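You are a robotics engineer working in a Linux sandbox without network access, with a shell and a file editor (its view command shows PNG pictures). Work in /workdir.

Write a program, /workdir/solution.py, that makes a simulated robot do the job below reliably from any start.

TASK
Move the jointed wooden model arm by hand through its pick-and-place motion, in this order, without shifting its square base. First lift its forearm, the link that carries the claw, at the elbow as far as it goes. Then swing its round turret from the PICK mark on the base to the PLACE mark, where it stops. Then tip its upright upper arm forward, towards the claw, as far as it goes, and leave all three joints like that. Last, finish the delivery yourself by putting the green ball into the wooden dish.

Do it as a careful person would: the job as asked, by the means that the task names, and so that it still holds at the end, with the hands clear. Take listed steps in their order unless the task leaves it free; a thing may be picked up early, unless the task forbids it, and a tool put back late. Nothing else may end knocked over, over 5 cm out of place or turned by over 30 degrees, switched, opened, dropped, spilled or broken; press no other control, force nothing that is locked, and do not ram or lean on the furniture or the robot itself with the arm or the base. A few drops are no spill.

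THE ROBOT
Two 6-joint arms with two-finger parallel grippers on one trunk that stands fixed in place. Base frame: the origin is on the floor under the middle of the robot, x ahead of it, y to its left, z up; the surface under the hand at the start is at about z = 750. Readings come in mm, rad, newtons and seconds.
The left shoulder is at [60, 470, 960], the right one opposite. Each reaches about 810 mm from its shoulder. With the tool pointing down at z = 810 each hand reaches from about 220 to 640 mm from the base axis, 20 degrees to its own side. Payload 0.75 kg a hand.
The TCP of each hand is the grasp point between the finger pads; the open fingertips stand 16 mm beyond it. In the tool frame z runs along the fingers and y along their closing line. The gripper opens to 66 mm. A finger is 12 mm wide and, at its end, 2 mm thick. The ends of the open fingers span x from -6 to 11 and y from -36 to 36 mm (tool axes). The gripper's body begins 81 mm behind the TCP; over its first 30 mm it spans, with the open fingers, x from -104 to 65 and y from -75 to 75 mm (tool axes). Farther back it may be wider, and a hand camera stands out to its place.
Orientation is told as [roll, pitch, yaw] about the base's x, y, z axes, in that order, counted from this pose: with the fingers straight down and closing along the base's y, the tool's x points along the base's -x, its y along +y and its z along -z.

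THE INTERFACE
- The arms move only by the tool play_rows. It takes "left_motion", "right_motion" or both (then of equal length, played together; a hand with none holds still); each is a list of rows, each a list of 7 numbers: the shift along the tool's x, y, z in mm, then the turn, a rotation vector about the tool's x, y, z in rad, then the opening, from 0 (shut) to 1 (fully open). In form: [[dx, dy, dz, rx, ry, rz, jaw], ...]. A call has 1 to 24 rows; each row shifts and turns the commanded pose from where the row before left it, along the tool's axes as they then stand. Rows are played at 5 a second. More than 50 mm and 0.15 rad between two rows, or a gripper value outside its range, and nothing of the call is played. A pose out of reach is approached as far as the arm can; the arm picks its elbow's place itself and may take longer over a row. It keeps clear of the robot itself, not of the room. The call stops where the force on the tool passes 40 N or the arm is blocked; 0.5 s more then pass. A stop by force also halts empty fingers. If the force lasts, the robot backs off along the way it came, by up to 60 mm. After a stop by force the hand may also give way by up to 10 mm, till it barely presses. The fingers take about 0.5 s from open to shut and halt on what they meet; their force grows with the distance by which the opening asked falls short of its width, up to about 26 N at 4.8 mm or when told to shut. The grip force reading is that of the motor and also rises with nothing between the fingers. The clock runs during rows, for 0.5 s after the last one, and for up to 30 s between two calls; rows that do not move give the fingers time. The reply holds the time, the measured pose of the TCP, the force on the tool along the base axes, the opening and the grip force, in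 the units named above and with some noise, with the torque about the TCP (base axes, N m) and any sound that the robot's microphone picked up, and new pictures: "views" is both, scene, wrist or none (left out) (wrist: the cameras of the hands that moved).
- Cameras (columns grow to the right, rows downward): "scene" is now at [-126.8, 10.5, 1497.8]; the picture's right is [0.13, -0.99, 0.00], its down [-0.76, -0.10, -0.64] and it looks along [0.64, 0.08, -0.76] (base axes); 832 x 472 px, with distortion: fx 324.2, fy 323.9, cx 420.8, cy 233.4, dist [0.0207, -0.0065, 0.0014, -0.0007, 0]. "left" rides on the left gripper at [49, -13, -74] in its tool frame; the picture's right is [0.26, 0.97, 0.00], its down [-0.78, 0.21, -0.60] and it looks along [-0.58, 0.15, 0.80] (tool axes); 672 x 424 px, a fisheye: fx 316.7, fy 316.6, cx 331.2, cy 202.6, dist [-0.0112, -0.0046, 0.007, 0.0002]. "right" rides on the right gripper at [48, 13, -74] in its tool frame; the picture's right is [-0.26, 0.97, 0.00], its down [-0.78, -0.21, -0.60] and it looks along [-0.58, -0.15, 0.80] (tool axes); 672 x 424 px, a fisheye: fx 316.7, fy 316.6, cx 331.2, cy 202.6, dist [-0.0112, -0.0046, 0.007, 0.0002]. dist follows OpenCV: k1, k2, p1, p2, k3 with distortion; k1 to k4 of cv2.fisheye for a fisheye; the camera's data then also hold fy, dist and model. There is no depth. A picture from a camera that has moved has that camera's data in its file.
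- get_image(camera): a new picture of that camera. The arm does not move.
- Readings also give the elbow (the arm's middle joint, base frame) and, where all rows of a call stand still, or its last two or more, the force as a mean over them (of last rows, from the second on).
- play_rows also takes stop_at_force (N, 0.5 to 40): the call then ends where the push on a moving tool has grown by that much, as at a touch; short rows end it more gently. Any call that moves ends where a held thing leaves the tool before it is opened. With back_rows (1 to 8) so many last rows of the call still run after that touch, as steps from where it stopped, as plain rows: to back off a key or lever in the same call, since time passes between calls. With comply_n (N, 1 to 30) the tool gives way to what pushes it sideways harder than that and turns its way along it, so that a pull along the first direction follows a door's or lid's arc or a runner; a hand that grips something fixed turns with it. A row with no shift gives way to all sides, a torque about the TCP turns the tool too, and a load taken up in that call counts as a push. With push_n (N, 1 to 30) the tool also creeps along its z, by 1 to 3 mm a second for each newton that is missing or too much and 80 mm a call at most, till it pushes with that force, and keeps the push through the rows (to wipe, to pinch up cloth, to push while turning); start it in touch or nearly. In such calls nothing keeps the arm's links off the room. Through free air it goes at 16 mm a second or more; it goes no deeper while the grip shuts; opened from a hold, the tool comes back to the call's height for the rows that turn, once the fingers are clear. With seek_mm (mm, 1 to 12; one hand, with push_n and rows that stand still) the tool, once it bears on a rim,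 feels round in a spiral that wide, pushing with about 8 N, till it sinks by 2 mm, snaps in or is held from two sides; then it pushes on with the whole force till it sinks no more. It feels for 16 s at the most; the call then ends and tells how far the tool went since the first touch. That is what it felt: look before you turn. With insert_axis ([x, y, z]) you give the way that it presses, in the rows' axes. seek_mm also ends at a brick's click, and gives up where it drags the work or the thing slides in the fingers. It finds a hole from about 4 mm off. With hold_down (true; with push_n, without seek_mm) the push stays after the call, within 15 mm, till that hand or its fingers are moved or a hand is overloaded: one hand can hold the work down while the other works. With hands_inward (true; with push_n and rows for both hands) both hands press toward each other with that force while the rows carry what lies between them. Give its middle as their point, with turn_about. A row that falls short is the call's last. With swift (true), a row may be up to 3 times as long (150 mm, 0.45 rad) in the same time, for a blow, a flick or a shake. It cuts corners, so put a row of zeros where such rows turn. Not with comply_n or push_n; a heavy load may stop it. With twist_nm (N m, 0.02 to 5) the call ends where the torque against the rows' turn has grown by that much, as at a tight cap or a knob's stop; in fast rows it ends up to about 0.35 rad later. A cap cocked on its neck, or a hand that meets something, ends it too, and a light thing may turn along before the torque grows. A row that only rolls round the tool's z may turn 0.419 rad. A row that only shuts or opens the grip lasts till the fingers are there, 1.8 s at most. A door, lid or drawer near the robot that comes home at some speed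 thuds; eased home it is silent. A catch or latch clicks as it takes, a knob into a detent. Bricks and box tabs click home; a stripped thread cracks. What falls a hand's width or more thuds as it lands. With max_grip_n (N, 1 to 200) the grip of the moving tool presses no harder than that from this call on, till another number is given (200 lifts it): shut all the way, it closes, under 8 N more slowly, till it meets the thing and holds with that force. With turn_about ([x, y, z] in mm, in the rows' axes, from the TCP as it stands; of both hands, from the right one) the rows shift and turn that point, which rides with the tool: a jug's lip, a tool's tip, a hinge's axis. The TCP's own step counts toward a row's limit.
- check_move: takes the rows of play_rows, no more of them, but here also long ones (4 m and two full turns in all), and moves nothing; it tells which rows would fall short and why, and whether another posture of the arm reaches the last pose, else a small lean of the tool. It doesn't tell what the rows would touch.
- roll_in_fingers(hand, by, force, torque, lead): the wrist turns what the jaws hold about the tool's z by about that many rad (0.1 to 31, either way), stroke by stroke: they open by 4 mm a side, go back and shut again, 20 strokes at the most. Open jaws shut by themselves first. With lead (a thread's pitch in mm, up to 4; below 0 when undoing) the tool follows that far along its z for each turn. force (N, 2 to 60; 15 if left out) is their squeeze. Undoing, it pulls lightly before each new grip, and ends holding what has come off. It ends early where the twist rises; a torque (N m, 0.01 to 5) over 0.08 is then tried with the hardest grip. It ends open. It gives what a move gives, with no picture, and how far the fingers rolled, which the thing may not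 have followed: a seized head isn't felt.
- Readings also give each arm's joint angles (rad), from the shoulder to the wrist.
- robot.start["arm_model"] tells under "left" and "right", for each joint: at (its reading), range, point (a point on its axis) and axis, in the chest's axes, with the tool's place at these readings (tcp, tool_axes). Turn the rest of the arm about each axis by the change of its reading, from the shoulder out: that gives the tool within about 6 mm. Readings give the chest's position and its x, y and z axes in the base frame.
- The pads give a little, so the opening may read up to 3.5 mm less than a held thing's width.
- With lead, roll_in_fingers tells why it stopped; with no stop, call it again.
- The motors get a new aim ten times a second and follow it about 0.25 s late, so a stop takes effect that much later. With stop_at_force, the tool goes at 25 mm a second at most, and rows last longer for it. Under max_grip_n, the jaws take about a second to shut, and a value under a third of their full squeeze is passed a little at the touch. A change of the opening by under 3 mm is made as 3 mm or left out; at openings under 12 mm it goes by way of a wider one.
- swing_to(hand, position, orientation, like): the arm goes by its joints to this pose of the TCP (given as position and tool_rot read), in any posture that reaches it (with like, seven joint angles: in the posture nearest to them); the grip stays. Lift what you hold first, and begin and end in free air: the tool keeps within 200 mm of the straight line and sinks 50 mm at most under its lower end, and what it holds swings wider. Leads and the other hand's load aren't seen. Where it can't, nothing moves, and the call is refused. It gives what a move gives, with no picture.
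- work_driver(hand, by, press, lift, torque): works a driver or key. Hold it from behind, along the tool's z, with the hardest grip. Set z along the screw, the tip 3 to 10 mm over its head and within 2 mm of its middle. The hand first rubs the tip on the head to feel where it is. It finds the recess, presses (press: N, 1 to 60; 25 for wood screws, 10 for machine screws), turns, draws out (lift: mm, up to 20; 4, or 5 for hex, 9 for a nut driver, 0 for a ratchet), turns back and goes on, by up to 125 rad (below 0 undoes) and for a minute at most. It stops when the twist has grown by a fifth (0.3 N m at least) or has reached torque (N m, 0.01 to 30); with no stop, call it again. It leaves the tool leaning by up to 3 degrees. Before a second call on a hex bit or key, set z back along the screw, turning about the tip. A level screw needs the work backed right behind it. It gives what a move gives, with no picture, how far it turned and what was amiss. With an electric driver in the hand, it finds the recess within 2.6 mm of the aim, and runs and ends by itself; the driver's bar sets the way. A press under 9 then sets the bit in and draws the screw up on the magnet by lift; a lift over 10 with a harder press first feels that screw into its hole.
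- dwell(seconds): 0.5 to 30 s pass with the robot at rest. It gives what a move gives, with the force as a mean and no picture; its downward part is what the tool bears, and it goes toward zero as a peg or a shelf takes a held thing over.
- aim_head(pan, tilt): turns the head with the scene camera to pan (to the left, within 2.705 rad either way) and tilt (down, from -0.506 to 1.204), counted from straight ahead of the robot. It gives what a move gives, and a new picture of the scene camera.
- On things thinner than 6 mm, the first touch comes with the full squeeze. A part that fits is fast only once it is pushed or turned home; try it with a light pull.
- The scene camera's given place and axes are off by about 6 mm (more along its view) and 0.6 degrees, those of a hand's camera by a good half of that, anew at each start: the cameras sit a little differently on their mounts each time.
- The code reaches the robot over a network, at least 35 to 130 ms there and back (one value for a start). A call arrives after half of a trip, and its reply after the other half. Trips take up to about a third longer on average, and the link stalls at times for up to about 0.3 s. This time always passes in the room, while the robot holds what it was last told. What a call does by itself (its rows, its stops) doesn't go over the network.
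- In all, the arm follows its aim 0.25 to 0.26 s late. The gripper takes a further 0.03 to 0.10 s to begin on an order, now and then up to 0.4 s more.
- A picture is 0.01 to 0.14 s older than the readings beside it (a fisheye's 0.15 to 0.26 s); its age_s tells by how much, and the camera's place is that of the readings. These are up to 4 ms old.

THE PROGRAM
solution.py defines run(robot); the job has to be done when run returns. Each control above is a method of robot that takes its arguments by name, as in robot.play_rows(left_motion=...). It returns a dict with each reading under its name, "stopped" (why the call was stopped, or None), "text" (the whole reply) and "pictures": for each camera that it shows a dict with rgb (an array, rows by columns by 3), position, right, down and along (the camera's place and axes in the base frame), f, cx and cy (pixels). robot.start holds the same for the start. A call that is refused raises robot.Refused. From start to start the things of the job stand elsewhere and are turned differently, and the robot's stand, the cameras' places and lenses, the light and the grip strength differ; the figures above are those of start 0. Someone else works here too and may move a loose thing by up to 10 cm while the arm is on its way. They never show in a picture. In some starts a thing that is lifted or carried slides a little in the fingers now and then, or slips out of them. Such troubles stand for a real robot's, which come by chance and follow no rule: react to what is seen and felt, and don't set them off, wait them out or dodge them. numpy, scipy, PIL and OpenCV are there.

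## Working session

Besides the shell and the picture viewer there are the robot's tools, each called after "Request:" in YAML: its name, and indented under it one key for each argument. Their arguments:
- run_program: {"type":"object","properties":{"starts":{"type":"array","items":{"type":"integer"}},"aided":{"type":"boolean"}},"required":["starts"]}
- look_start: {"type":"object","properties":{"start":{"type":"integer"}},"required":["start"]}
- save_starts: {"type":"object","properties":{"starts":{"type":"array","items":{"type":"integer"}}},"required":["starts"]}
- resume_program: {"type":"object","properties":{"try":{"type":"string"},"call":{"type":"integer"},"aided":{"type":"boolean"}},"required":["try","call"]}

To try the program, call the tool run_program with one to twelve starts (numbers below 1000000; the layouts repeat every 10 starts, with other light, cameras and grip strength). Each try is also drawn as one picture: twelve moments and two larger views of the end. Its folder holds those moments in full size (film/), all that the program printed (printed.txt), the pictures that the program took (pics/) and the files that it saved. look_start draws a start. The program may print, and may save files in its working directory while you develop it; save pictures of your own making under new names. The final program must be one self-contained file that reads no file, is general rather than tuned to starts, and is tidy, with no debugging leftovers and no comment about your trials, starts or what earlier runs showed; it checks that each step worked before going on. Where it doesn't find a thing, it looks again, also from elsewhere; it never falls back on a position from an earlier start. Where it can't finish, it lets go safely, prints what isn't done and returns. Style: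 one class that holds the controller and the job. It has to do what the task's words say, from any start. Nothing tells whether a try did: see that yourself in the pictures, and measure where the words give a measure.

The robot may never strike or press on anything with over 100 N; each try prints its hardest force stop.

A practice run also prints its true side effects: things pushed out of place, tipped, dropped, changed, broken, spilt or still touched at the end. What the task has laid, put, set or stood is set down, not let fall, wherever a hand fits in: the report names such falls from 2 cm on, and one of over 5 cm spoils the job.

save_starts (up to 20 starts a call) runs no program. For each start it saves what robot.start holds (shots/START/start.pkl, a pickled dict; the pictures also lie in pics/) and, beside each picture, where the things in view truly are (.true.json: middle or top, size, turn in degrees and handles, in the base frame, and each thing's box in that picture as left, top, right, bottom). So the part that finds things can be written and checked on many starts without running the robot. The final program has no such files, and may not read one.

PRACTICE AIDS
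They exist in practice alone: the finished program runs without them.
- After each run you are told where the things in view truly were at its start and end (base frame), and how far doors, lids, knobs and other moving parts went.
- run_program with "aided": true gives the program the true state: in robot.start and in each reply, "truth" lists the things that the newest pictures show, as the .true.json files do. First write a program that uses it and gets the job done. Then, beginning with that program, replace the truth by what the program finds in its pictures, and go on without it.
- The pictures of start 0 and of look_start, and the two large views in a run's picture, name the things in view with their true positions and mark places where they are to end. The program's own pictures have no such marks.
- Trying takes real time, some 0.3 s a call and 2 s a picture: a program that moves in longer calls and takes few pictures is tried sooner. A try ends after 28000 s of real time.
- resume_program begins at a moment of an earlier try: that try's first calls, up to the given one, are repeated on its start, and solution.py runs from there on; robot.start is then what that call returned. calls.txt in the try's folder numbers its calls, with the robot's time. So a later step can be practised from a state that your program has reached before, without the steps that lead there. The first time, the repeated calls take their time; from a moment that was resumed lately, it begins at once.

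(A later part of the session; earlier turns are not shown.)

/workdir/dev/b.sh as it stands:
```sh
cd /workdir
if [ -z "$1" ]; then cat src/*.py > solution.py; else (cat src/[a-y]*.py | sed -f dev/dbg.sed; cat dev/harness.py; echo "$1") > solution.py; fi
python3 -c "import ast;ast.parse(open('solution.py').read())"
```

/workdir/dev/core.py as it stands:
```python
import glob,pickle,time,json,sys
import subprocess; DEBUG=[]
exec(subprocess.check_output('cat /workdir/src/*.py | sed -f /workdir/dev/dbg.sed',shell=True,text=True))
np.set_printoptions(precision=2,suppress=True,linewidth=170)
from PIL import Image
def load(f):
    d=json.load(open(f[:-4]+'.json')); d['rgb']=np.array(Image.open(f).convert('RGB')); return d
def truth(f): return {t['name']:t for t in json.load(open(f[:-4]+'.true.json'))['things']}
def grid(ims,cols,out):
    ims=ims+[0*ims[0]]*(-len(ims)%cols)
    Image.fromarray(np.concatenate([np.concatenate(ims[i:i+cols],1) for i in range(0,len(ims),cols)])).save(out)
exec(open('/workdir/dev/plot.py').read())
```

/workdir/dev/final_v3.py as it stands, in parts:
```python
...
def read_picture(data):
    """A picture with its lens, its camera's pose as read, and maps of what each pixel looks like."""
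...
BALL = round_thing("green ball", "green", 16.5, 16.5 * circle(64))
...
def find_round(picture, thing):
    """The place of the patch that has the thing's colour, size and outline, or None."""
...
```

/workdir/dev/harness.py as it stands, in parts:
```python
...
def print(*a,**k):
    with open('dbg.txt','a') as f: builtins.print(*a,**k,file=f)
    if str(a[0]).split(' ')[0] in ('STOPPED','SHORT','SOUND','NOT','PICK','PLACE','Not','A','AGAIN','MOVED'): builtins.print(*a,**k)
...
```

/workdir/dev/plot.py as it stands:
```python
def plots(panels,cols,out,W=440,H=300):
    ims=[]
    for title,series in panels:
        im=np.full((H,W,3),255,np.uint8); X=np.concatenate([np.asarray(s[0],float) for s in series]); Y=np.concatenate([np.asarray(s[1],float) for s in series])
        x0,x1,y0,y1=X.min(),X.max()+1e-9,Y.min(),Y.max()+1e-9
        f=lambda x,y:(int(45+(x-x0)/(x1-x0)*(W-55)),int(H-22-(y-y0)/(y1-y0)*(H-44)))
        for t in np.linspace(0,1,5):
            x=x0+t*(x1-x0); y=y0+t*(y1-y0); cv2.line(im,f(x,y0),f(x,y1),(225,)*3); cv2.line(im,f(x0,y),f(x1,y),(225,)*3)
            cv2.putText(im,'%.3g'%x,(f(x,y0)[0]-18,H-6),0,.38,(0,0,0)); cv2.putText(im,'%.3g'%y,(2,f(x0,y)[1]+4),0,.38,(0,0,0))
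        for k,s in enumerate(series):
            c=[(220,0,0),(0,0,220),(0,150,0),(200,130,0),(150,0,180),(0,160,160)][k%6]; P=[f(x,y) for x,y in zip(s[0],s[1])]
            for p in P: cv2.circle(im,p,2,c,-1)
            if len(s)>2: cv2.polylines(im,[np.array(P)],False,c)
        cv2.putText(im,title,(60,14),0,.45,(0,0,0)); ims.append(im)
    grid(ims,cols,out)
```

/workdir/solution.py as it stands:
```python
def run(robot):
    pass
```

Request:
resume_program:
  try: "027_start67"
  call: 69

```text
start 67: the program ran to its end; ended at 131 s after 0 calls; force stops 0; side effects: none; picture: runs/031_start67/film.png
truly, at the start (base frame, mm): wooden forearm middle [543.0, -4.0, 946.0], turned to 21.9 degrees (shut 0.0, open 50.0); wooden turret middle [540.0, 113.0, 791.0], turned to 0.0 degrees (shut 0.0, open 90.0); wooden upper arm middle [540.0, 105.0, 884.0], turned to 25.0 degrees (shut 0.0, open 25.0); green ball middle [486.0, -44.0, 766.0], turned -72.0 degrees; wooden dish top [309.0, -212.0, 754.0], turned -51.0 degrees; upper wing nut middle [523.0, 100.0, 939.0], turned to -0.0 degrees (shut 0.0, open -180.0); blue claw tab middle [525.0, -47.0, 952.0], turned to -6.0 degrees (shut -6.0, open 16.0); lamp shade middle [526.0, -304.0, 1127.0], turned to -0.0 degrees (shut 0.0, open -35.0); lower wing nut middle [517.0, 110.0, 830.0], turned to 0.0 degrees (shut 0.0, open -180.0); wooden dish middle [309.0, -212.0, 765.0], turned -51.0 degrees; wooden arm middle [540.0, 110.0, 762.0], turned -90.0 degrees; green ball seat middle [500.0, -130.0, 752.0], turned -90.0 degrees; kitchen scale tare button middle [549.0, 338.0, 769.0], slid to -0.0 (shut 0.0, open 2.0); lamp arm middle [693.0, -209.0, 1189.0], turned to -0.0 degrees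 (shut 0.0, open 30.0)
truly, at the end (base frame, mm): wooden forearm middle [440.0, 103.0, 993.0], turned to 49.9 degrees (shut 0.0, open 50.0); wooden turret middle [543.0, 110.0, 791.0], turned to 87.4 degrees (shut 0.0, open 90.0); wooden upper arm middle [535.0, 110.0, 884.0], turned to 24.4 degrees (shut 0.0, open 25.0); green ball middle [486.0, -44.0, 766.0], turned -72.0 degrees; wooden dish top [309.0, -212.0, 754.0], turned -51.0 degrees; upper wing nut middle [528.0, 126.0, 939.0], turned to 0.0 degrees (shut 0.0, open -180.0); blue claw tab middle [403.0, 119.0, 1018.0], turned to -6.0 degrees (shut -6.0, open 16.0); lower wing nut middle [539.0, 133.0, 830.0], turned to 0.0 degrees (shut 0.0, open -180.0); wooden arm middle [540.0, 110.0, 762.0], turned -90.0 degrees; kitchen scale tare button middle [549.0, 338.0, 769.0], slid to -0.0 (shut 0.0, open 2.0); lamp shade middle [526.0, -304.0, 1127.0], turned to -0.0 degrees (shut 0.0, open -35.0); pencil middle [660.0, 270.0, 754.0], turned -10.0 degrees; kitchen scale middle [630.0, 400.0, 759.0], turned -85.0 degrees; wooden dish middle [309.0, -212.0, 765.0], turned -51.0 degrees; yellow ball middle [600.0, -130.0, 770.0], turned -90.0 degrees; green ball seat middle [500.0, -130.0, 752.0], turned -90.0 degrees
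truly, parts that move: wooden forearm turns from 0 (shut) to 50 (open) degrees: 21.9 at the start, 20.8 to 50 on the way, 49.9 at the end; wooden turret turns from 0 (shut) to 90 (open) degrees: 0 at the start, 0 to 87.5 on the way, 87.4 at the end; wooden upper arm turns from 0 (shut) to 25 (open) degrees: 25 at the start, 24.3 to 25 on the way, 24.4 at the end; upper wing nut turns from 0 (shut) to -180 (open) degrees: -0 at the start, -0 to -0 on the way, 0 at the end; blue claw tab turns from -6 (shut) to 16 (open) degrees: -6 at the start, -6 to -6 on the way, -6 at the end; lamp shade turns from 0 (shut) to -35 (open) degrees: -0 at the start, -0 to -0 on the way, -0 at the end; lower wing nut turns from 0 (shut) to -180 (open) degrees: 0 at the start, 0 to 0 on the way, 0 at the end; kitchen scale tare button slides from 0 (shut) to 2 (open) mm: -0 at the start, -0 to -0 on the way, -0 at the end
```

```bash
cd /workdir && sh dev/b.sh && cmp solution.py dev/final_v3.py && echo clean
```

```text
clean
```

Request:
run_program:
  starts: [1078,4219,73510,90871,250342,611583,777774,31415,482926,905137]

```text
start 1078: the program ran to its end; ended at 204 s after 112 calls; force stops 0; side effects: none; picture: runs/032_start1078/film.png
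truly, at the start (base frame, mm): wooden forearm middle [543.0, 46.0, 946.0], turned to 21.9 degrees (shut 0.0, open 50.0); wooden turret middle [540.0, 163.0, 791.0], turned to 0.0 degrees (shut 0.0, open 90.0); wooden upper arm middle [540.0, 155.0, 884.0], turned to 25.0 degrees (shut 0.0, open 25.0); green ball middle [531.0, -119.0, 766.0], turned 94.0 degrees; wooden dish top [392.0, -130.0, 754.0], turned 10.0 degrees; upper wing nut middle [523.0, 150.0, 939.0], turned to -0.0 degrees (shut 0.0, open -180.0); blue claw tab middle [525.0, 2.0, 952.0], turned to -6.0 degrees (shut -6.0, open 16.0); lamp shade middle [526.0, -254.0, 1127.0], turned to -0.0 degrees (shut 0.0, open -35.0); lower wing nut middle [517.0, 160.0, 830.0], turned to 0.0 degrees (shut 0.0, open -180.0); wooden dish middle [392.0, -130.0, 765.0], turned 10.0 degrees; green ball seat middle [500.0, -80.0, 752.0], turned -90.0 degrees; wooden arm middle [540.0, 160.0, 762.0], turned -90.0 degrees; lamp arm middle [693.0, -159.0, 1189.0], turned to -0.0 degrees (shut 0.0, open 30.0)
truly, at the end (base frame, mm): wooden forearm middle [380.0, 159.0, 937.0], turned to 50.0 degrees (shut 0.0, open 50.0); wooden turret middle [542.0, 159.0, 791.0], turned to 90.0 degrees (shut 0.0, open 90.0); wooden upper arm middle [511.0, 160.0, 877.0], turned to 0.1 degrees (shut 0.0, open 25.0); green ball middle [388.0, -130.0, 770.0], turned 104.0 degrees; wooden dish top [392.0, -130.0, 754.0], turned 10.0 degrees; upper wing nut middle [484.0, 177.0, 925.0], turned to -0.0 degrees (shut 0.0, open -180.0); blue claw tab middle [337.0, 177.0, 945.0], turned to -6.0 degrees (shut -6.0, open 16.0); lower wing nut middle [539.0, 183.0, 830.0], turned to -0.0 degrees (shut 0.0, open -180.0); wooden arm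 middle [539.0, 159.0, 762.0], turned -91.0 degrees; kitchen scale tare button middle [549.0, 388.0, 769.0], slid to -0.0 (shut 0.0, open 2.0); lamp shade middle [526.0, -254.0, 1127.0], turned to -0.0 degrees (shut 0.0, open -35.0); pencil middle [660.0, 320.0, 754.0], turned -10.0 degrees; kitchen scale middle [630.0, 450.0, 759.0], turned -85.0 degrees; wooden dish middle [392.0, -130.0, 765.0], turned 10.0 degrees; yellow ball middle [600.0, -80.0, 770.0], turned -90.0 degrees; cross screwdriver middle [850.0, 140.0, 765.0], turned -90.0 degrees
truly, parts that move: wooden forearm turns from 0 (shut) to 50 (open) degrees: 21.9 at the start, 21.9 to 50 on the way, 50 at the end; wooden turret turns from 0 (shut) to 90 (open) degrees: 0 at the start, 0 to 90 on the way, 90 at the end; wooden upper arm turns from 0 (shut) to 25 (open) degrees: 25 at the start, -0 to 25 on the way, 0.1 at the end; upper wing nut turns from 0 (shut) to -180 (open) degrees: -0 at the start, -0 to -0 on the way, -0 at the end; blue claw tab turns from -6 (shut) to 16 (open) degrees: -6 at the start, -6 to -6 on the way, -6 at the end; lamp shade turns from 0 (shut) to -35 (open) degrees: -0 at the start, -0 to -0 on the way, -0 at the end; lower wing nut turns from 0 (shut) to -180 (open) degrees: 0 at the start, 0 to 0 on the way, -0 at the end; lamp arm turns from 0 (shut) to 30 (open) degrees: -0 at the start, -0 to -0 on the way, -0 at the end
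Done: the three joints stand at their stops and the ball lies in the dish.

start 4219: the program ran to its end; ended at 215 s after 118 calls; force stops 0; side effects: none; picture: runs/032_start4219/film.png
truly, at the start (base frame, mm): wooden forearm middle [543.0, 46.0, 946.0], turned to 21.9 degrees (shut 0.0, open 50.0); wooden turret middle [540.0, 163.0, 791.0], turned to 0.0 degrees (shut 0.0, open 90.0); wooden upper arm middle [540.0, 155.0, 884.0], turned to 25.0 degrees (shut 0.0, open 25.0); green ball middle [550.0, -31.0, 766.0], turned 171.0 degrees; wooden dish top [356.0, -122.0, 754.0], turned -18.0 degrees; upper wing nut middle [523.0, 150.0, 939.0], turned to -0.0 degrees (shut 0.0, open -180.0); blue claw tab middle [525.0, 2.0, 952.0], turned to -6.0 degrees (shut -6.0, open 16.0); lamp shade middle [526.0, -254.0, 1127.0], turned to -0.0 degrees (shut 0.0, open -35.0); wooden dish middle [356.0, -122.0, 765.0], turned -18.0 degrees; lower wing nut middle [517.0, 160.0, 830.0], turned to 0.0 degrees (shut 0.0, open -180.0); green ball seat middle [500.0, -80.0, 752.0], turned -90.0 degrees; wooden arm middle [540.0, 160.0, 762.0], turned -90.0 degrees; lamp arm middle [693.0, -159.0, 1189.0], turned to -0.0 degrees (shut 0.0, open 30.0)
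truly, at the end (base frame, mm): wooden forearm middle [382.0, 156.0, 937.0], turned to 49.9 degrees (shut 0.0, open 50.0); wooden turret middle [543.0, 160.0, 791.0], turned to 89.6 degrees (shut 0.0, open 90.0); wooden upper arm middle [513.0, 159.0, 877.0], turned to -0.0 degrees (shut 0.0, open 25.0); green ball middle [352.0, -127.0, 770.0], turned 178.0 degrees; wooden dish top [356.0, -122.0, 754.0], turned -18.0 degrees; upper wing nut middle [485.0, 176.0, 925.0], turned to 0.0 degrees (shut 0.0, open -180.0); blue claw tab middle [338.0, 173.0, 945.0], turned to -6.0 degrees (shut -6.0, open 16.0); lower wing nut middle [540.0, 183.0, 830.0], turned to 0.0 degrees (shut 0.0, open -180.0); wooden arm middle [540.0, 160.0, 762.0], turned -90.0 degrees; kitchen scale tare button middle [549.0, 388.0, 769.0], slid to -0.0 (shut 0.0, open 2.0); lamp shade middle [526.0, -254.0, 1127.0], turned to -0.0 degrees (shut 0.0, open -35.0); pencil middle [660.0, 320.0, 754.0], turned -10.0 degrees; kitchen scale middle [630.0, 450.0, 759.0], turned -85.0 degrees; wooden dish middle [356.0, -122.0, 765.0], turned -18.0 degrees; yellow ball middle [600.0, -80.0, 770.0], turned -90.0 degrees; green ball seat middle [500.0, -80.0, 752.0], turned -90.0 degrees
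truly, parts that move: wooden forearm turns from 0 (shut) to 50 (open) degrees: 21.9 at the start, 21.7 to 50 on the way, 49.9 at the end; wooden turret turns from 0 (shut) to 90 (open) degrees: 0 at the start, 0 to 89.6 on the way, 89.6 at the end; wooden upper arm turns from 0 (shut) to 25 (open) degrees: 25 at the start, -0 to 25 on the way, -0 at the end; upper wing nut turns from 0 (shut) to -180 (open) degrees: -0 at the start, -0 to -0 on the way, 0 at the end; blue claw tab turns from -6 (shut) to 16 (open) degrees: -6 at the start, -6 to -6 on the way, -6 at the end; lamp shade turns from 0 (shut) to -35 (open) degrees: -0 at the start, -0 to -0 on the way, -0 at the end; lower wing nut turns from 0 (shut) to -180 (open) degrees: 0 at the start, 0 to 0 on the way, 0 at the end; lamp arm turns from 0 (shut) to 30 (open) degrees: -0 at the start, -0 to -0 on the way, -0 at the end
Done: the three joints stand at their stops and the ball lies in the dish.

start 73510: the program ran to its end; ended at 219 s after 112 calls; force stops 0; side effects: none; picture: runs/032_start73510/film.png
truly, at the start (base frame, mm): wooden forearm middle [593.0, 46.0, 946.0], turned to 21.9 degrees (shut 0.0, open 50.0); wooden turret middle [590.0, 163.0, 791.0], turned to 0.0 degrees (shut 0.0, open 90.0); wooden upper arm middle [590.0, 155.0, 884.0], turned to 25.0 degrees (shut 0.0, open 25.0); green ball middle [577.0, -131.0, 766.0], turned 47.0 degrees; wooden dish top [436.0, -261.0, 754.0], turned 152.0 degrees; upper wing nut middle [573.0, 150.0, 939.0], turned to -0.0 degrees (shut 0.0, open -180.0); blue claw tab middle [575.0, 3.0, 952.0], turned to -6.0 degrees (shut -6.0, open 16.0); lamp shade middle [576.0, -254.0, 1127.0], turned to -0.0 degrees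 (shut 0.0, open -35.0); lower wing nut middle [567.0, 160.0, 830.0], turned to 0.0 degrees (shut 0.0, open -180.0); wooden dish middle [436.0, -261.0, 765.0], turned 152.0 degrees; green ball seat middle [550.0, -80.0, 752.0], turned -90.0 degrees; wooden arm middle [590.0, 160.0, 762.0], turned -90.0 degrees
truly, at the end (base frame, mm): wooden forearm middle [431.0, 158.0, 937.0], turned to 50.0 degrees (shut 0.0, open 50.0); wooden turret middle [592.0, 160.0, 791.0], turned to 90.0 degrees (shut 0.0, open 90.0); wooden upper arm middle [561.0, 160.0, 877.0], turned to 0.0 degrees (shut 0.0, open 25.0); green ball middle [430.0, -262.0, 770.0], turned 43.0 degrees; wooden dish top [436.0, -261.0, 754.0], turned 152.0 degrees; upper wing nut middle [534.0, 177.0, 925.0], turned to 0.0 degrees (shut 0.0, open -180.0); blue claw tab middle [387.0, 176.0, 945.0], turned to -6.0 degrees (shut -6.0, open 16.0); lower wing nut middle [589.0, 183.0, 830.0], turned to 0.0 degrees (shut 0.0, open -180.0); wooden arm middle [589.0, 160.0, 762.0], turned -90.0 degrees; kitchen scale tare button middle [599.0, 388.0, 769.0], slid to -0.0 (shut 0.0, open 2.0); pencil middle [710.0, 320.0, 754.0], turned -10.0 degrees; kitchen scale middle [680.0, 450.0, 759.0], turned -85.0 degrees; lamp shade middle [576.0, -254.0, 1127.0], turned to -0.0 degrees (shut 0.0, open -35.0); wooden dish middle [436.0, -261.0, 765.0], turned 152.0 degrees; yellow ball middle [650.0, -80.0, 770.0], turned -90.0 degrees; green ball seat middle [550.0, -80.0, 752.0], turned -90.0 degrees
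truly, parts that move: wooden forearm turns from 0 (shut) to 50 (open) degrees: 21.9 at the start, 21.9 to 50 on the way, 50 at the end; wooden turret turns from 0 (shut) to 90 (open) degrees: 0 at the start, 0 to 90 on the way, 90 at the end; wooden upper arm turns from 0 (shut) to 25 (open) degrees: 25 at the start, -0 to 25 on the way, 0 at the end; upper wing nut turns from 0 (shut) to -180 (open) degrees: -0 at the start, -0 to -0 on the way, 0 at the end; blue claw tab turns from -6 (shut) to 16 (open) degrees: -6 at the start, -6 to -6 on the way, -6 at the end; lamp shade turns from 0 (shut) to -35 (open) degrees: -0 at the start, -0 to -0 on the way, -0 at the end; lower wing nut turns from 0 (shut) to -180 (open) degrees: 0 at the start, 0 to 0 on the way, 0 at the end; kitchen scale tare button slides from 0 (shut) to 2 (open) mm: -0 at the start, -0 to -0 on the way, -0 at the end
Done: the three joints stand at their stops and the ball lies in the dish.

start 90871: the program ran to its end; ended at 216 s after 113 calls; force stops 0; side effects: none; picture: runs/032_start90871/film.png
truly, at the start (base frame, mm): wooden forearm middle [593.0, -4.0, 946.0], turned to 21.9 degrees (shut 0.0, open 50.0); wooden turret middle [590.0, 113.0, 791.0], turned to 0.0 degrees (shut 0.0, open 90.0); wooden upper arm middle [590.0, 105.0, 884.0], turned to 25.0 degrees (shut 0.0, open 25.0); green ball middle [545.0, -239.0, 766.0], turned 172.0 degrees; wooden dish top [340.0, -179.0, 754.0], turned -176.0 degrees; blue claw tab middle [575.0, -48.0, 952.0], turned to -6.0 degrees (shut -6.0, open 16.0); wooden dish middle [340.0, -179.0, 765.0], turned -176.0 degrees; upper wing nut middle [573.0, 100.0, 939.0], turned to -0.0 degrees (shut 0.0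, open -180.0); lamp shade middle [576.0, -304.0, 1127.0], turned to -0.0 degrees (shut 0.0, open -35.0); lower wing nut middle [567.0, 110.0, 830.0], turned to 0.0 degrees (shut 0.0, open -180.0); green ball seat middle [550.0, -130.0, 752.0], turned -90.0 degrees
truly, at the end (base frame, mm): wooden forearm middle [432.0, 107.0, 938.0], turned to 50.0 degrees (shut 0.0, open 50.0); wooden turret middle [593.0, 109.0, 791.0], turned to 90.0 degrees (shut 0.0, open 90.0); wooden upper arm middle [562.0, 109.0, 877.0], turned to 0.2 degrees (shut 0.0, open 25.0); green ball middle [333.0, -182.0, 770.0], turned -167.0 degrees; wooden dish top [340.0, -179.0, 754.0], turned -176.0 degrees; upper wing nut middle [535.0, 126.0, 925.0], turned to -0.0 degrees (shut 0.0, open -180.0); blue claw tab middle [388.0, 124.0, 946.0], turned to -6.0 degrees (shut -6.0, open 16.0); lower wing nut middle [590.0, 132.0, 830.0], turned to -0.0 degrees (shut 0.0, open -180.0); wooden arm middle [590.0, 109.0, 762.0], turned -90.0 degrees; kitchen scale tare button middle [599.0, 338.0, 769.0], slid to -0.0 (shut 0.0, open 2.0); pencil middle [710.0, 270.0, 754.0], turned -10.0 degrees; lamp shade middle [576.0, -304.0, 1127.0], turned to -0.0 degrees (shut 0.0, open -35.0); kitchen scale middle [680.0, 400.0, 759.0], turned -85.0 degrees; wooden dish middle [340.0, -179.0, 765.0], turned -176.0 degrees; yellow ball middle [650.0, -130.0, 770.0], turned -90.0 degrees; green ball seat middle [550.0, -130.0, 752.0], turned -90.0 degrees
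truly, parts that move: wooden forearm turns from 0 (shut) to 50 (open) degrees: 21.9 at the start, 21 to 50 on the way, 50 at the end; wooden turret turns from 0 (shut) to 90 (open) degrees: 0 at the start, 0 to 90 on the way, 90 at the end; wooden upper arm turns from 0 (shut) to 25 (open) degrees: 25 at the start, -0 to 25 on the way, 0.2 at the end; blue claw tab turns from -6 (shut) to 16 (open) degrees: -6 at the start, -6 to -6 on the way, -6 at the end; upper wing nut turns from 0 (shut) to -180 (open) degrees: -0 at the start, -0 to -0 on the way, -0 at the end; lamp shade turns from 0 (shut) to -35 (open) degrees: -0 at the start, -0 to -0 on the way, -0 at the end; lower wing nut turns from 0 (shut) to -180 (open) degrees: 0 at the start, 0 to 0 on the way, -0 at the end; kitchen scale tare button slides from 0 (shut) to 2 (open) mm: -0 at the start, -0 to -0 on the way, -0 at the end
Done: the three joints stand at their stops and the ball lies in the dish.

start 250342: the program ran to its end; ended at 209 s after 115 calls; force stops 0; side effects: none; picture: runs/032_start250342/film.png
truly, at the start (base frame, mm): wooden forearm middle [593.0, 96.0, 946.0], turned to 21.9 degrees (shut 0.0, open 50.0); wooden turret middle [590.0, 213.0, 791.0], turned to 0.0 degrees (shut 0.0, open 90.0); wooden upper arm middle [590.0, 205.0, 884.0], turned to 25.0 degrees (shut 0.0, open 25.0); green ball middle [568.0, -74.0, 766.0], turned 162.0 degrees; wooden dish top [485.0, -181.0, 754.0], turned 50.0 degrees; lamp shade middle [576.0, -204.0, 1127.0], turned to -0.0 degrees (shut 0.0, open -35.0); blue claw tab middle [575.0, 52.0, 952.0], turned to -6.0 degrees (shut -6.0, open 16.0); upper wing nut middle [573.0, 200.0, 939.0], turned to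 -0.0 degrees (shut 0.0, open -180.0); wooden dish middle [485.0, -181.0, 765.0], turned 50.0 degrees; green ball seat middle [550.0, -30.0, 752.0], turned -90.0 degrees
truly, at the end (base frame, mm): wooden forearm middle [431.0, 207.0, 937.0], turned to 50.0 degrees (shut 0.0, open 50.0); wooden turret middle [592.0, 209.0, 791.0], turned to 90.0 degrees (shut 0.0, open 90.0); wooden upper arm middle [562.0, 209.0, 877.0], turned to 0.0 degrees (shut 0.0, open 25.0); green ball middle [480.0, -184.0, 770.0], turned 159.0 degrees; wooden dish top [485.0, -181.0, 754.0], turned 50.0 degrees; upper wing nut middle [535.0, 227.0, 925.0], turned to -0.0 degrees (shut 0.0, open -180.0); blue claw tab middle [388.0, 226.0, 945.0], turned to -6.0 degrees (shut -6.0, open 16.0); lower wing nut middle [590.0, 233.0, 830.0], turned to -0.0 degrees (shut 0.0, open -180.0); kitchen scale tare button middle [599.0, 438.0, 769.0], slid to -0.0 (shut 0.0, open 2.0); wooden arm middle [589.0, 209.0, 762.0], turned -90.0 degrees; pencil middle [710.0, 370.0, 754.0], turned -10.0 degrees; kitchen scale middle [680.0, 500.0, 759.0], turned -85.0 degrees; lamp shade middle [576.0, -204.0, 1127.0], turned to -0.0 degrees (shut 0.0, open -35.0); wooden dish middle [485.0, -181.0, 765.0], turned 50.0 degrees; yellow ball middle [650.0, -30.0, 770.0], turned -90.0 degrees; green ball seat middle [550.0, -30.0, 752.0], turned -90.0 degrees
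truly, parts that move: wooden forearm turns from 0 (shut) to 50 (open) degrees: 21.9 at the start, 21.8 to 50 on the way, 50 at the end; wooden turret turns from 0 (shut) to 90 (open) degrees: 0 at the start, 0 to 90 on the way, 90 at the end; wooden upper arm turns from 0 (shut) to 25 (open) degrees: 25 at the start, -0 to 25 on the way, 0 at the end; lamp shade turns from 0 (shut) to -35 (open) degrees: -0 at the start, -0 to -0 on the way, -0 at the end; blue claw tab turns from -6 (shut) to 16 (open) degrees: -6 at the start, -6 to -6 on the way, -6 at the end; upper wing nut turns from 0 (shut) to -180 (open) degrees: -0 at the start, -0 to -0 on the way, -0 at the end; kitchen scale tare button slides from 0 (shut) to 2 (open) mm: -0 at the start, -0 to -0 on the way, -0 at the end; lower wing nut turns from 0 (shut) to -180 (open) degrees: 0 at the start, 0 to 0 on the way, -0 at the end
Done: the three joints stand at their stops and the ball lies in the dish.

start 611583: the program ran to its end; ended at 217 s after 114 calls; force stops 0; side effects: none; picture: runs/032_start611583/film.png
truly, at the start (base frame, mm): wooden forearm middle [593.0, -4.0, 946.0], turned to 21.9 degrees (shut 0.0, open 50.0); wooden turret middle [590.0, 113.0, 791.0], turned to 0.0 degrees (shut 0.0, open 90.0); wooden upper arm middle [590.0, 105.0, 884.0], turned to 25.0 degrees (shut 0.0, open 25.0); green ball middle [562.0, -44.0, 766.0], turned 119.0 degrees; wooden dish top [381.0, -174.0, 754.0], turned 91.0 degrees; upper wing nut middle [573.0, 100.0, 939.0], turned to -0.0 degrees (shut 0.0, open -180.0); blue claw tab middle [575.0, -48.0, 952.0], turned to -6.0 degrees (shut -6.0, open 16.0); wooden dish middle [381.0, -174.0, 765.0], turned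 91.0 degrees; lamp shade middle [576.0, -304.0, 1127.0], turned to -0.0 degrees (shut 0.0, open -35.0); lower wing nut middle [567.0, 110.0, 830.0], turned to 0.0 degrees (shut 0.0, open -180.0); wooden arm middle [590.0, 110.0, 762.0], turned -90.0 degrees; green ball seat middle [550.0, -130.0, 752.0], turned -90.0 degrees
truly, at the end (base frame, mm): wooden forearm middle [432.0, 106.0, 938.0], turned to 50.0 degrees (shut 0.0, open 50.0); wooden turret middle [592.0, 109.0, 791.0], turned to 89.6 degrees (shut 0.0, open 90.0); wooden upper arm middle [562.0, 109.0, 877.0], turned to 0.3 degrees (shut 0.0, open 25.0); green ball middle [377.0, -172.0, 770.0], turned 122.0 degrees; wooden dish top [381.0, -174.0, 754.0], turned 91.0 degrees; upper wing nut middle [535.0, 126.0, 925.0], turned to -0.0 degrees (shut 0.0, open -180.0); blue claw tab middle [388.0, 124.0, 946.0], turned to -6.0 degrees (shut -6.0, open 16.0); lower wing nut middle [589.0, 133.0, 830.0], turned to -0.0 degrees (shut 0.0, open -180.0); wooden arm middle [589.0, 109.0, 762.0], turned -90.0 degrees; kitchen scale tare button middle [599.0, 338.0, 769.0], slid to -0.0 (shut 0.0, open 2.0); pencil middle [710.0, 270.0, 754.0], turned -10.0 degrees; lamp shade middle [576.0, -304.0, 1127.0], turned to -0.0 degrees (shut 0.0, open -35.0); kitchen scale middle [680.0, 400.0, 759.0], turned -85.0 degrees; wooden dish middle [381.0, -174.0, 765.0], turned 91.0 degrees; yellow ball middle [650.0, -130.0, 770.0], turned -90.0 degrees; green ball seat middle [550.0, -130.0, 752.0], turned -90.0 degrees
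truly, parts that move: wooden forearm turns from 0 (shut) to 50 (open) degrees: 21.9 at the start, 21.7 to 50 on the way, 50 at the end; wooden turret turns from 0 (shut) to 90 (open) degrees: 0 at the start, 0 to 90 on the way, 89.6 at the end; wooden upper arm turns from 0 (shut) to 25 (open) degrees: 25 at the start, -0 to 25 on the way, 0.3 at the end; upper wing nut turns from 0 (shut) to -180 (open) degrees: -0 at the start, -0 to -0 on the way, -0 at the end; blue claw tab turns from -6 (shut) to 16 (open) degrees: -6 at the start, -6 to -6 on the way, -6 at the end; lamp shade turns from 0 (shut) to -35 (open) degrees: -0 at the start, -0 to -0 on the way, -0 at the end; lower wing nut turns from 0 (shut) to -180 (open) degrees: 0 at the start, 0 to 0 on the way, -0 at the end; kitchen scale tare button slides from 0 (shut) to 2 (open) mm: -0 at the start, -0 to -0 on the way, -0 at the end
Done: the three joints stand at their stops and the ball lies in the dish.

start 777774: the program ran to its end; ended at 217 s after 116 calls; force stops 0; side effects: none; picture: runs/032_start777774/film.png
truly, at the start (base frame, mm): wooden forearm middle [543.0, 46.0, 946.0], turned to 21.9 degrees (shut 0.0, open 50.0); wooden turret middle [540.0, 163.0, 791.0], turned to 0.0 degrees (shut 0.0, open 90.0); wooden upper arm middle [540.0, 155.0, 884.0], turned to 25.0 degrees (shut 0.0, open 25.0); green ball middle [536.0, -43.0, 766.0], turned 37.0 degrees; wooden dish top [415.0, -101.0, 754.0], turned 56.0 degrees; upper wing nut middle [523.0, 150.0, 939.0], turned to -0.0 degrees (shut 0.0, open -180.0); lower wing nut middle [517.0, 160.0, 830.0], turned to 0.0 degrees (shut 0.0, open -180.0); blue claw tab middle [525.0, 2.0, 952.0], turned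 to -6.0 degrees (shut -6.0, open 16.0); cardboard chute middle [555.0, -706.0, 792.0], turned -90.0 degrees; wooden arm middle [540.0, 160.0, 762.0], turned -90.0 degrees; kitchen scale tare button middle [549.0, 388.0, 769.0], slid to -0.0 (shut 0.0, open 2.0); lamp shade middle [529.0, -267.0, 1126.0], turned to -1.5 degrees (shut 0.0, open -35.0); duct tape roll middle [682.0, -694.0, 777.0], turned -90.0 degrees; computer mouse middle [610.0, -875.0, 766.0], turned -98.0 degrees
truly, at the end (base frame, mm): wooden forearm middle [381.0, 158.0, 937.0], turned to 50.0 degrees (shut 0.0, open 50.0); wooden turret middle [542.0, 160.0, 791.0], turned to 89.8 degrees (shut 0.0, open 90.0); wooden upper arm middle [512.0, 160.0, 877.0], turned to 0.0 degrees (shut 0.0, open 25.0); green ball middle [409.0, -103.0, 770.0], turned 41.0 degrees; wooden dish top [415.0, -101.0, 754.0], turned 56.0 degrees; upper wing nut middle [484.0, 177.0, 925.0], turned to -0.0 degrees (shut 0.0, open -180.0); blue claw tab middle [337.0, 176.0, 945.0], turned to -6.0 degrees (shut -6.0, open 16.0); lower wing nut middle [539.0, 183.0, 830.0], turned to -0.0 degrees (shut 0.0, open -180.0); wooden arm middle [539.0, 160.0, 762.0], turned -91.0 degrees; kitchen scale tare button middle [549.0, 388.0, 769.0], slid to -0.0 (shut 0.0, open 2.0); lamp shade middle [529.0, -267.0, 1126.0], turned to -1.5 degrees (shut 0.0, open -35.0); pencil middle [660.0, 320.0, 754.0], turned -10.0 degrees; kitchen scale middle [630.0, 450.0, 759.0], turned -85.0 degrees; wooden dish middle [415.0, -101.0, 765.0], turned 56.0 degrees; yellow ball middle [600.0, -80.0, 770.0], turned -90.0 degrees; green ball seat middle [500.0, -80.0, 752.0], turned -90.0 degrees
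truly, parts that move: wooden forearm turns from 0 (shut) to 50 (open) degrees: 21.9 at the start, 21.9 to 50 on the way, 50 at the end; wooden turret turns from 0 (shut) to 90 (open) degrees: 0 at the start, 0 to 90 on the way, 89.8 at the end; wooden upper arm turns from 0 (shut) to 25 (open) degrees: 25 at the start, -0 to 25 on the way, 0 at the end; upper wing nut turns from 0 (shut) to -180 (open) degrees: -0 at the start, -0 to -0 on the way, -0 at the end; lower wing nut turns from 0 (shut) to -180 (open) degrees: 0 at the start, 0 to 0 on the way, -0 at the end; blue claw tab turns from -6 (shut) to 16 (open) degrees: -6 at the start, -6 to -6 on the way, -6 at the end; kitchen scale tare button slides from 0 (shut) to 2 (open) mm: -0 at the start, -0 to -0 on the way, -0 at the end; lamp shade turns from 0 (shut) to -35 (open) degrees: -1.5 at the start, -1.5 to -1.5 on the way, -1.5 at the end
Done: the three joints stand at their stops and the ball lies in the dish.

start 31415: the program ran to its end; ended at 238 s after 127 calls; force stops 0; side effects: none; picture: runs/032_start31415/film.png
truly, at the start (base frame, mm): wooden forearm middle [543.0, 46.0, 946.0], turned to 21.9 degrees (shut 0.0, open 50.0); wooden turret middle [540.0, 163.0, 791.0], turned to 0.0 degrees (shut 0.0, open 90.0); wooden upper arm middle [540.0, 155.0, 884.0], turned to 25.0 degrees (shut 0.0, open 25.0); green ball middle [516.0, -140.0, 766.0], turned -137.0 degrees; wooden dish top [371.0, -205.0, 754.0], turned -47.0 degrees; blue claw tab middle [525.0, 2.0, 952.0], turned to -6.0 degrees (shut -6.0, open 16.0); lamp shade middle [526.0, -254.0, 1127.0], turned to -0.0 degrees (shut 0.0, open -35.0); upper wing nut middle [523.0, 150.0, 939.0],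 turned to -0.0 degrees (shut 0.0, open -180.0); wooden dish middle [371.0, -205.0, 765.0], turned -47.0 degrees; lower wing nut middle [517.0, 160.0, 830.0], turned to 0.0 degrees (shut 0.0, open -180.0); green ball seat middle [500.0, -80.0, 752.0], turned -90.0 degrees; lamp arm middle [693.0, -159.0, 1189.0], turned to -0.0 degrees (shut 0.0, open 30.0)
truly, at the end (base frame, mm): wooden forearm middle [382.0, 156.0, 938.0], turned to 50.0 degrees (shut 0.0, open 50.0); wooden turret middle [543.0, 160.0, 791.0], turned to 89.6 degrees (shut 0.0, open 90.0); wooden upper arm middle [513.0, 160.0, 877.0], turned to 0.2 degrees (shut 0.0, open 25.0); green ball middle [366.0, -208.0, 770.0], turned -132.0 degrees; wooden dish top [371.0, -205.0, 754.0], turned -47.0 degrees; upper wing nut middle [485.0, 176.0, 925.0], turned to -0.0 degrees (shut 0.0, open -180.0); blue claw tab middle [338.0, 173.0, 946.0], turned to -6.0 degrees (shut -6.0, open 16.0); lower wing nut middle [540.0, 183.0, 830.0], turned to -0.0 degrees (shut 0.0, open -180.0); wooden arm middle [540.0, 160.0, 762.0], turned -90.0 degrees; kitchen scale tare button middle [549.0, 388.0, 769.0], slid to -0.0 (shut 0.0, open 2.0); lamp shade middle [526.0, -254.0, 1127.0], turned to -0.0 degrees (shut 0.0, open -35.0); pencil middle [660.0, 320.0, 754.0], turned -10.0 degrees; kitchen scale middle [630.0, 450.0, 759.0], turned -85.0 degrees; wooden dish middle [371.0, -205.0, 765.0], turned -47.0 degrees; yellow ball middle [600.0, -80.0, 770.0], turned -90.0 degrees; green ball seat middle [500.0, -80.0, 752.0], turned -90.0 degrees
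truly, parts that move: wooden forearm turns from 0 (shut) to 50 (open) degrees: 21.9 at the start, 20.8 to 50 on the way, 50 at the end; wooden turret turns from 0 (shut) to 90 (open) degrees: 0 at the start, 0 to 90 on the way, 89.6 at the end; wooden upper arm turns from 0 (shut) to 25 (open) degrees: 25 at the start, 0.1 to 25 on the way, 0.2 at the end; blue claw tab turns from -6 (shut) to 16 (open) degrees: -6 at the start, -6 to -6 on the way, -6 at the end; lamp shade turns from 0 (shut) to -35 (open) degrees: -0 at the start, -0 to -0 on the way, -0 at the end; upper wing nut turns from 0 (shut) to -180 (open) degrees: -0 at the start, -0 to -0 on the way, -0 at the end; lower wing nut turns from 0 (shut) to -180 (open) degrees: 0 at the start, 0 to 0 on the way, -0 at the end; lamp arm turns from 0 (shut) to 30 (open) degrees: -0 at the start, -0 to -0 on the way, -0 at the end
Done: the three joints stand at their stops and the ball lies in the dish.

start 482926: the program ran to its end; ended at 205 s after 112 calls; force stops 0; side effects: none; picture: runs/032_start482926/film.png
truly, at the start (base frame, mm): wooden forearm middle [493.0, 96.0, 946.0], turned to 21.9 degrees (shut 0.0, open 50.0); wooden turret middle [490.0, 213.0, 791.0], turned to 0.0 degrees (shut 0.0, open 90.0); wooden upper arm middle [490.0, 205.0, 884.0], turned to 25.0 degrees (shut 0.0, open 25.0); green ball middle [453.0, 35.0, 766.0], turned 103.0 degrees; wooden dish top [332.0, -77.0, 754.0], turned -70.0 degrees; blue claw tab middle [475.0, 52.0, 952.0], turned to -6.0 degrees (shut -6.0, open 16.0); lamp shade middle [476.0, -204.0, 1127.0], turned to -0.0 degrees (shut 0.0, open -35.0); upper wing nut middle [473.0, 200.0, 939.0], turned to -0.0 degrees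 (shut 0.0, open -180.0); wooden dish middle [332.0, -77.0, 765.0], turned -70.0 degrees; green ball seat middle [450.0, -30.0, 752.0], turned -90.0 degrees; lamp arm middle [643.0, -109.0, 1189.0], turned to -0.0 degrees (shut 0.0, open 30.0); lower wing nut middle [467.0, 210.0, 830.0], turned to 0.0 degrees (shut 0.0, open -180.0); yellow ball middle [550.0, -30.0, 770.0], turned -90.0 degrees; yellow ball seat middle [550.0, -30.0, 752.0], turned -70.0 degrees; wooden arm middle [490.0, 210.0, 762.0], turned -90.0 degrees
truly, at the end (base frame, mm): wooden forearm middle [331.0, 208.0, 937.0], turned to 50.0 degrees (shut 0.0, open 50.0); wooden turret middle [492.0, 210.0, 791.0], turned to 89.8 degrees (shut 0.0, open 90.0); wooden upper arm middle [462.0, 210.0, 877.0], turned to -0.0 degrees (shut 0.0, open 25.0); green ball middle [327.0, -80.0, 770.0], turned 107.0 degrees; wooden dish top [332.0, -77.0, 754.0], turned -70.0 degrees; upper wing nut middle [434.0, 227.0, 925.0], turned to -0.0 degrees (shut 0.0, open -180.0); blue claw tab middle [287.0, 226.0, 945.0], turned to -6.0 degrees (shut -6.0, open 16.0); lower wing nut middle [489.0, 233.0, 830.0], turned to -0.0 degrees (shut 0.0, open -180.0); lamp shade middle [476.0, -204.0, 1127.0], turned to -0.0 degrees (shut 0.0, open -35.0); wooden arm middle [489.0, 210.0, 762.0], turned -91.0 degrees; kitchen scale tare button middle [499.0, 438.0, 769.0], slid to -0.0 (shut 0.0, open 2.0); pencil middle [610.0, 370.0, 754.0], turned -10.0 degrees; kitchen scale middle [580.0, 500.0, 759.0], turned -85.0 degrees; wooden dish middle [332.0, -77.0, 765.0], turned -70.0 degrees; yellow ball middle [550.0, -30.0, 770.0], turned -90.0 degrees; green ball seat middle [450.0, -30.0, 752.0], turned -90.0 degrees
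truly, parts that move: wooden forearm turns from 0 (shut) to 50 (open) degrees: 21.9 at the start, 21.2 to 50 on the way, 50 at the end; wooden turret turns from 0 (shut) to 90 (open) degrees: 0 at the start, 0 to 90 on the way, 89.8 at the end; wooden upper arm turns from 0 (shut) to 25 (open) degrees: 25 at the start, -0 to 25 on the way, -0 at the end; blue claw tab turns from -6 (shut) to 16 (open) degrees: -6 at the start, -6 to -6 on the way, -6 at the end; lamp shade turns from 0 (shut) to -35 (open) degrees: -0 at the start, -0 to -0 on the way, -0 at the end; upper wing nut turns from 0 (shut) to -180 (open) degrees: -0 at the start, -0 to -0 on the way, -0 at the end; lamp arm turns from 0 (shut) to 30 (open) degrees: -0 at the start, -0 to -0 on the way, -0 at the end; lower wing nut turns from 0 (shut) to -180 (open) degrees: 0 at the start, 0 to 0 on the way, -0 at the end
Done: the three joints stand at their stops and the ball lies in the dish.

start 905137: the program ran to its end; ended at 206 s after 114 calls; force stops 0; side effects: none; picture: runs/032_start905137/film.png
truly, at the start (base frame, mm): wooden forearm middle [543.0, -4.0, 946.0], turned to 21.9 degrees (shut 0.0, open 50.0); wooden turret middle [540.0, 113.0, 791.0], turned to 0.0 degrees (shut 0.0, open 90.0); wooden upper arm middle [540.0, 105.0, 884.0], turned to 25.0 degrees (shut 0.0, open 25.0); green ball middle [486.0, -44.0, 766.0], turned -72.0 degrees; wooden dish top [309.0, -212.0, 754.0], turned -51.0 degrees; upper wing nut middle [523.0, 100.0, 939.0], turned to -0.0 degrees (shut 0.0, open -180.0); blue claw tab middle [525.0, -48.0, 952.0], turned to -6.0 degrees (shut -6.0, open 16.0); lamp shade middle [526.0, -304.0, 1127.0], turned to -0.0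 degrees (shut 0.0, open -35.0); wooden dish middle [309.0, -212.0, 765.0], turned -51.0 degrees; kitchen scale tare button middle [549.0, 338.0, 769.0], slid to -0.0 (shut 0.0, open 2.0); wooden arm middle [540.0, 110.0, 762.0], turned -90.0 degrees; green ball seat middle [500.0, -130.0, 752.0], turned -90.0 degrees; lamp arm middle [693.0, -209.0, 1189.0], turned to -0.0 degrees (shut 0.0, open 30.0)
truly, at the end (base frame, mm): wooden forearm middle [380.0, 108.0, 937.0], turned to 49.9 degrees (shut 0.0, open 50.0); wooden turret middle [542.0, 109.0, 791.0], turned to 89.8 degrees (shut 0.0, open 90.0); wooden upper arm middle [511.0, 110.0, 877.0], turned to 0.0 degrees (shut 0.0, open 25.0); green ball middle [305.0, -216.0, 770.0], turned -71.0 degrees; wooden dish top [309.0, -212.0, 754.0], turned -51.0 degrees; upper wing nut middle [484.0, 127.0, 925.0], turned to 0.0 degrees (shut 0.0, open -180.0); blue claw tab middle [337.0, 126.0, 945.0], turned to -6.0 degrees (shut -6.0, open 16.0); lower wing nut middle [539.0, 133.0, 830.0], turned to 0.0 degrees (shut 0.0, open -180.0); wooden arm middle [539.0, 109.0, 762.0], turned -91.0 degrees; kitchen scale tare button middle [549.0, 338.0, 769.0], slid to -0.0 (shut 0.0, open 2.0); lamp shade middle [526.0, -304.0, 1127.0], turned to -0.0 degrees (shut 0.0, open -35.0); pencil middle [660.0, 270.0, 754.0], turned -10.0 degrees; wooden dish middle [309.0, -212.0, 765.0], turned -51.0 degrees; kitchen scale middle [630.0, 400.0, 759.0], turned -85.0 degrees; yellow ball middle [600.0, -130.0, 770.0], turned -90.0 degrees; green ball seat middle [500.0, -130.0, 752.0], turned -90.0 degrees
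truly, parts that move: wooden forearm turns from 0 (shut) to 50 (open) degrees: 21.9 at the start, 21.9 to 50 on the way, 49.9 at the end; wooden turret turns from 0 (shut) to 90 (open) degrees: 0 at the start, 0 to 90 on the way, 89.8 at the end; wooden upper arm turns from 0 (shut) to 25 (open) degrees: 25 at the start, -0 to 25 on the way, 0 at the end; upper wing nut turns from 0 (shut) to -180 (open) degrees: -0 at the start, -0 to -0 on the way, 0 at the end; blue claw tab turns from -6 (shut) to 16 (open) degrees: -6 at the start, -6 to -6 on the way, -6 at the end; lamp shade turns from 0 (shut) to -35 (open) degrees: -0 at the start, -0 to -0 on the way, -0 at the end; kitchen scale tare button slides from 0 (shut) to 2 (open) mm: -0 at the start, -0 to -0 on the way, -0 at the end; lamp arm turns from 0 (shut) to 30 (open) degrees: -0 at the start, -0 to -0 on the way, -0 at the end
Done: the three joints stand at their stops and the ball lies in the dish.
```

View /workdir/runs/032_start777774/film.png

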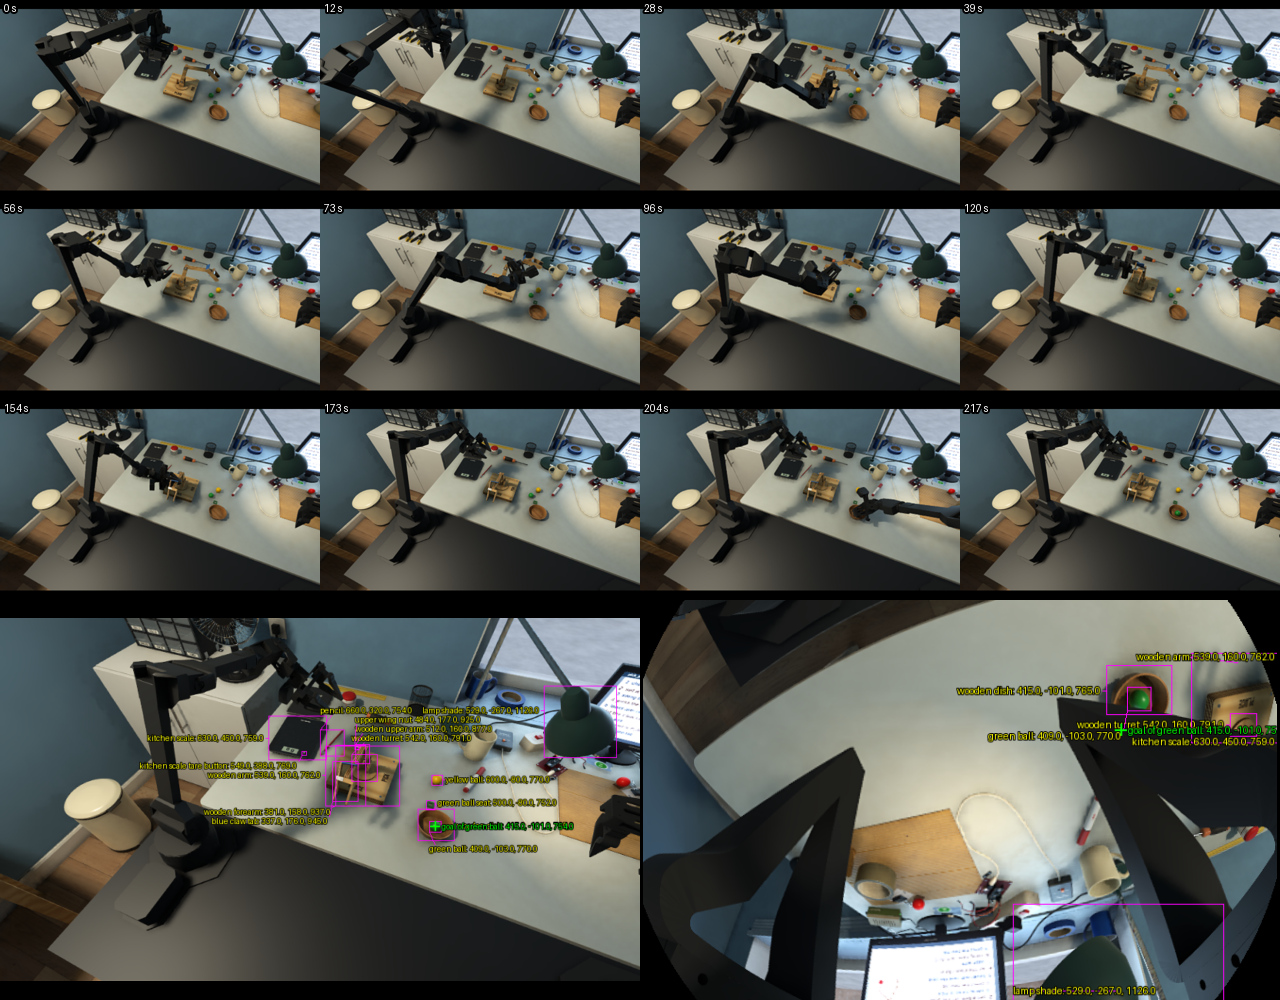

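```bash
cd /workdir && cat > dev/n5.py <<'E'
exec(open('/workdir/dev/core.py').read())
B={0:(577,-131),1:(545,-239),2:(568,-74),3:(562,-44),4:(536,-43),5:(516,-140),6:(453,35),7:(486,-44),8:(531,-119),9:(550,-31)}
for run in sorted(glob.glob('runs/027_*')+glob.glob('runs/032_*')):
    s=int(run.split('start')[1]); fs=sorted(glob.glob(run+'/pics/*.png')); sc=[f for f in fs if 'scene' in f]
    out=[]
    for f in sc:
        r=find_round(read_picture(load(f)),BALL); out.append((f.split('/')[-1][:3],None if r is None else (r[:2]-B[s%10]).round().tolist()))
    print(s,out,'right pics',len([f for f in fs if 'right' in f]),'left',len([f for f in fs if 'left' in f]))
E
python3 dev/n5.py; cmp solution.py dev/final_v3.py && echo clean; grep -nE 'open\(|truth|pickle|DEBUG|start [0-9]|trial|imwrite|\.save' solution.py; grep -n 'print(' solution.py
```

```text
60 [('000', [-8.0, 6.0]), ('013', [-8.0, 5.0]), ('108', [-8.0, 5.0]), ('141', [-151.0, -129.0])] right pics 7 left 15
61 [('000', [-8.0, 3.0]), ('013', [-9.0, 4.0]), ('110', [-9.0, 4.0]), ('140', [-215.0, 63.0])] right pics 6 left 15
62 [('000', [-13.0, 1.0]), ('013', [-13.0, 2.0]), ('127', [-13.0, 2.0]), ('159', [-98.0, -110.0])] right pics 7 left 17
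63 [('000', [3.0, 7.0]), ('013', [2.0, 7.0]), ('128', [2.0, 7.0]), ('158', [-180.0, -121.0])] right pics 6 left 17
64 [('000', [-3.0, -9.0]), ('012', [-3.0, -9.0]), ('109', [-3.0, -9.0]), ('138', [-127.0, -66.0])] right pics 6 left 15
65 [('000', [14.0, 4.0]), ('012', [14.0, 4.0]), ('125', [14.0, 4.0]), ('157', [-134.0, -66.0])] right pics 7 left 17
66 [('000', [-8.0, 4.0]), ('013', [-9.0, 4.0]), ('108', [-9.0, 4.0]), ('137', [-129.0, -107.0])] right pics 6 left 15
67 [('000', [-4.0, 7.0]), ('013', [-4.0, 8.0]), ('128', [-5.0, 8.0]), ('158', [-185.0, -166.0])] right pics 6 left 17
69 [('000', [27.0, 3.0]), ('013', [27.0, 3.0]), ('108', [27.0, 3.0]), ('144', [-174.0, -96.0])] right pics 8 left 15
1078 [('000', [-2.0, -3.0]), ('013', [-2.0, -2.0]), ('109', [-2.0, -2.0]), ('138', [-142.0, -15.0])] right pics 6 left 15
250342 [('000', [-13.0, 4.0]), ('013', [-15.0, 5.0]), ('110', [-15.0, 5.0]), ('143', [-98.0, -107.0])] right pics 7 left 15
31415 [('000', [7.0, 7.0]), ('013', [7.0, 7.0]), ('126', [7.0, 8.0]), ('155', [-142.0, -62.0])] right pics 6 left 17
4219 [('000', [0.0, -14.0]), ('013', [0.0, -14.0]), ('113', [0.0, -14.0]), ('147', [-196.0, -108.0])] right pics 7 left 15
482926 [('000', [1.0, 0.0]), ('012', [1.0, 1.0]), ('107', [1.0, 1.0]), ('136', [-124.0, -116.0])] right pics 6 left 15
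611583 [('000', [-6.0, -6.0]), ('013', [-5.0, -6.0]), ('112', [-6.0, -6.0]), ('142', [-189.0, -135.0])] right pics 6 left 15
73510 [('000', [3.0, 0.0]), ('013', [4.0, 0.0]), ('109', [4.0, 0.0]), ('139', [-141.0, -133.0])] right pics 6 left 15
777774 [('000', [-12.0, 4.0]), ('013', [-13.0, 5.0]), ('110', [-13.0, 5.0]), ('143', [-134.0, -56.0])] right pics 7 left 15
905137 [('000', [-11.0, -5.0]), ('012', [-11.0, -5.0]), ('110', [-11.0, -4.0]), ('140', [-184.0, -175.0])] right pics 6 left 15
90871 [('000', [6.0, 1.0]), ('013', [4.0, 1.0]), ('111', [5.0, 1.0]), ('140', [-205.0, 56.0])] right pics 6 left 15
clean
993:            print("Done: the three joints stand at their stops and the ball lies in the dish.")
997:            print(f"Not done: {', '.join(steps)} ({error}).")
1005:            print(f"A hand could not be freed: {error}.")
```

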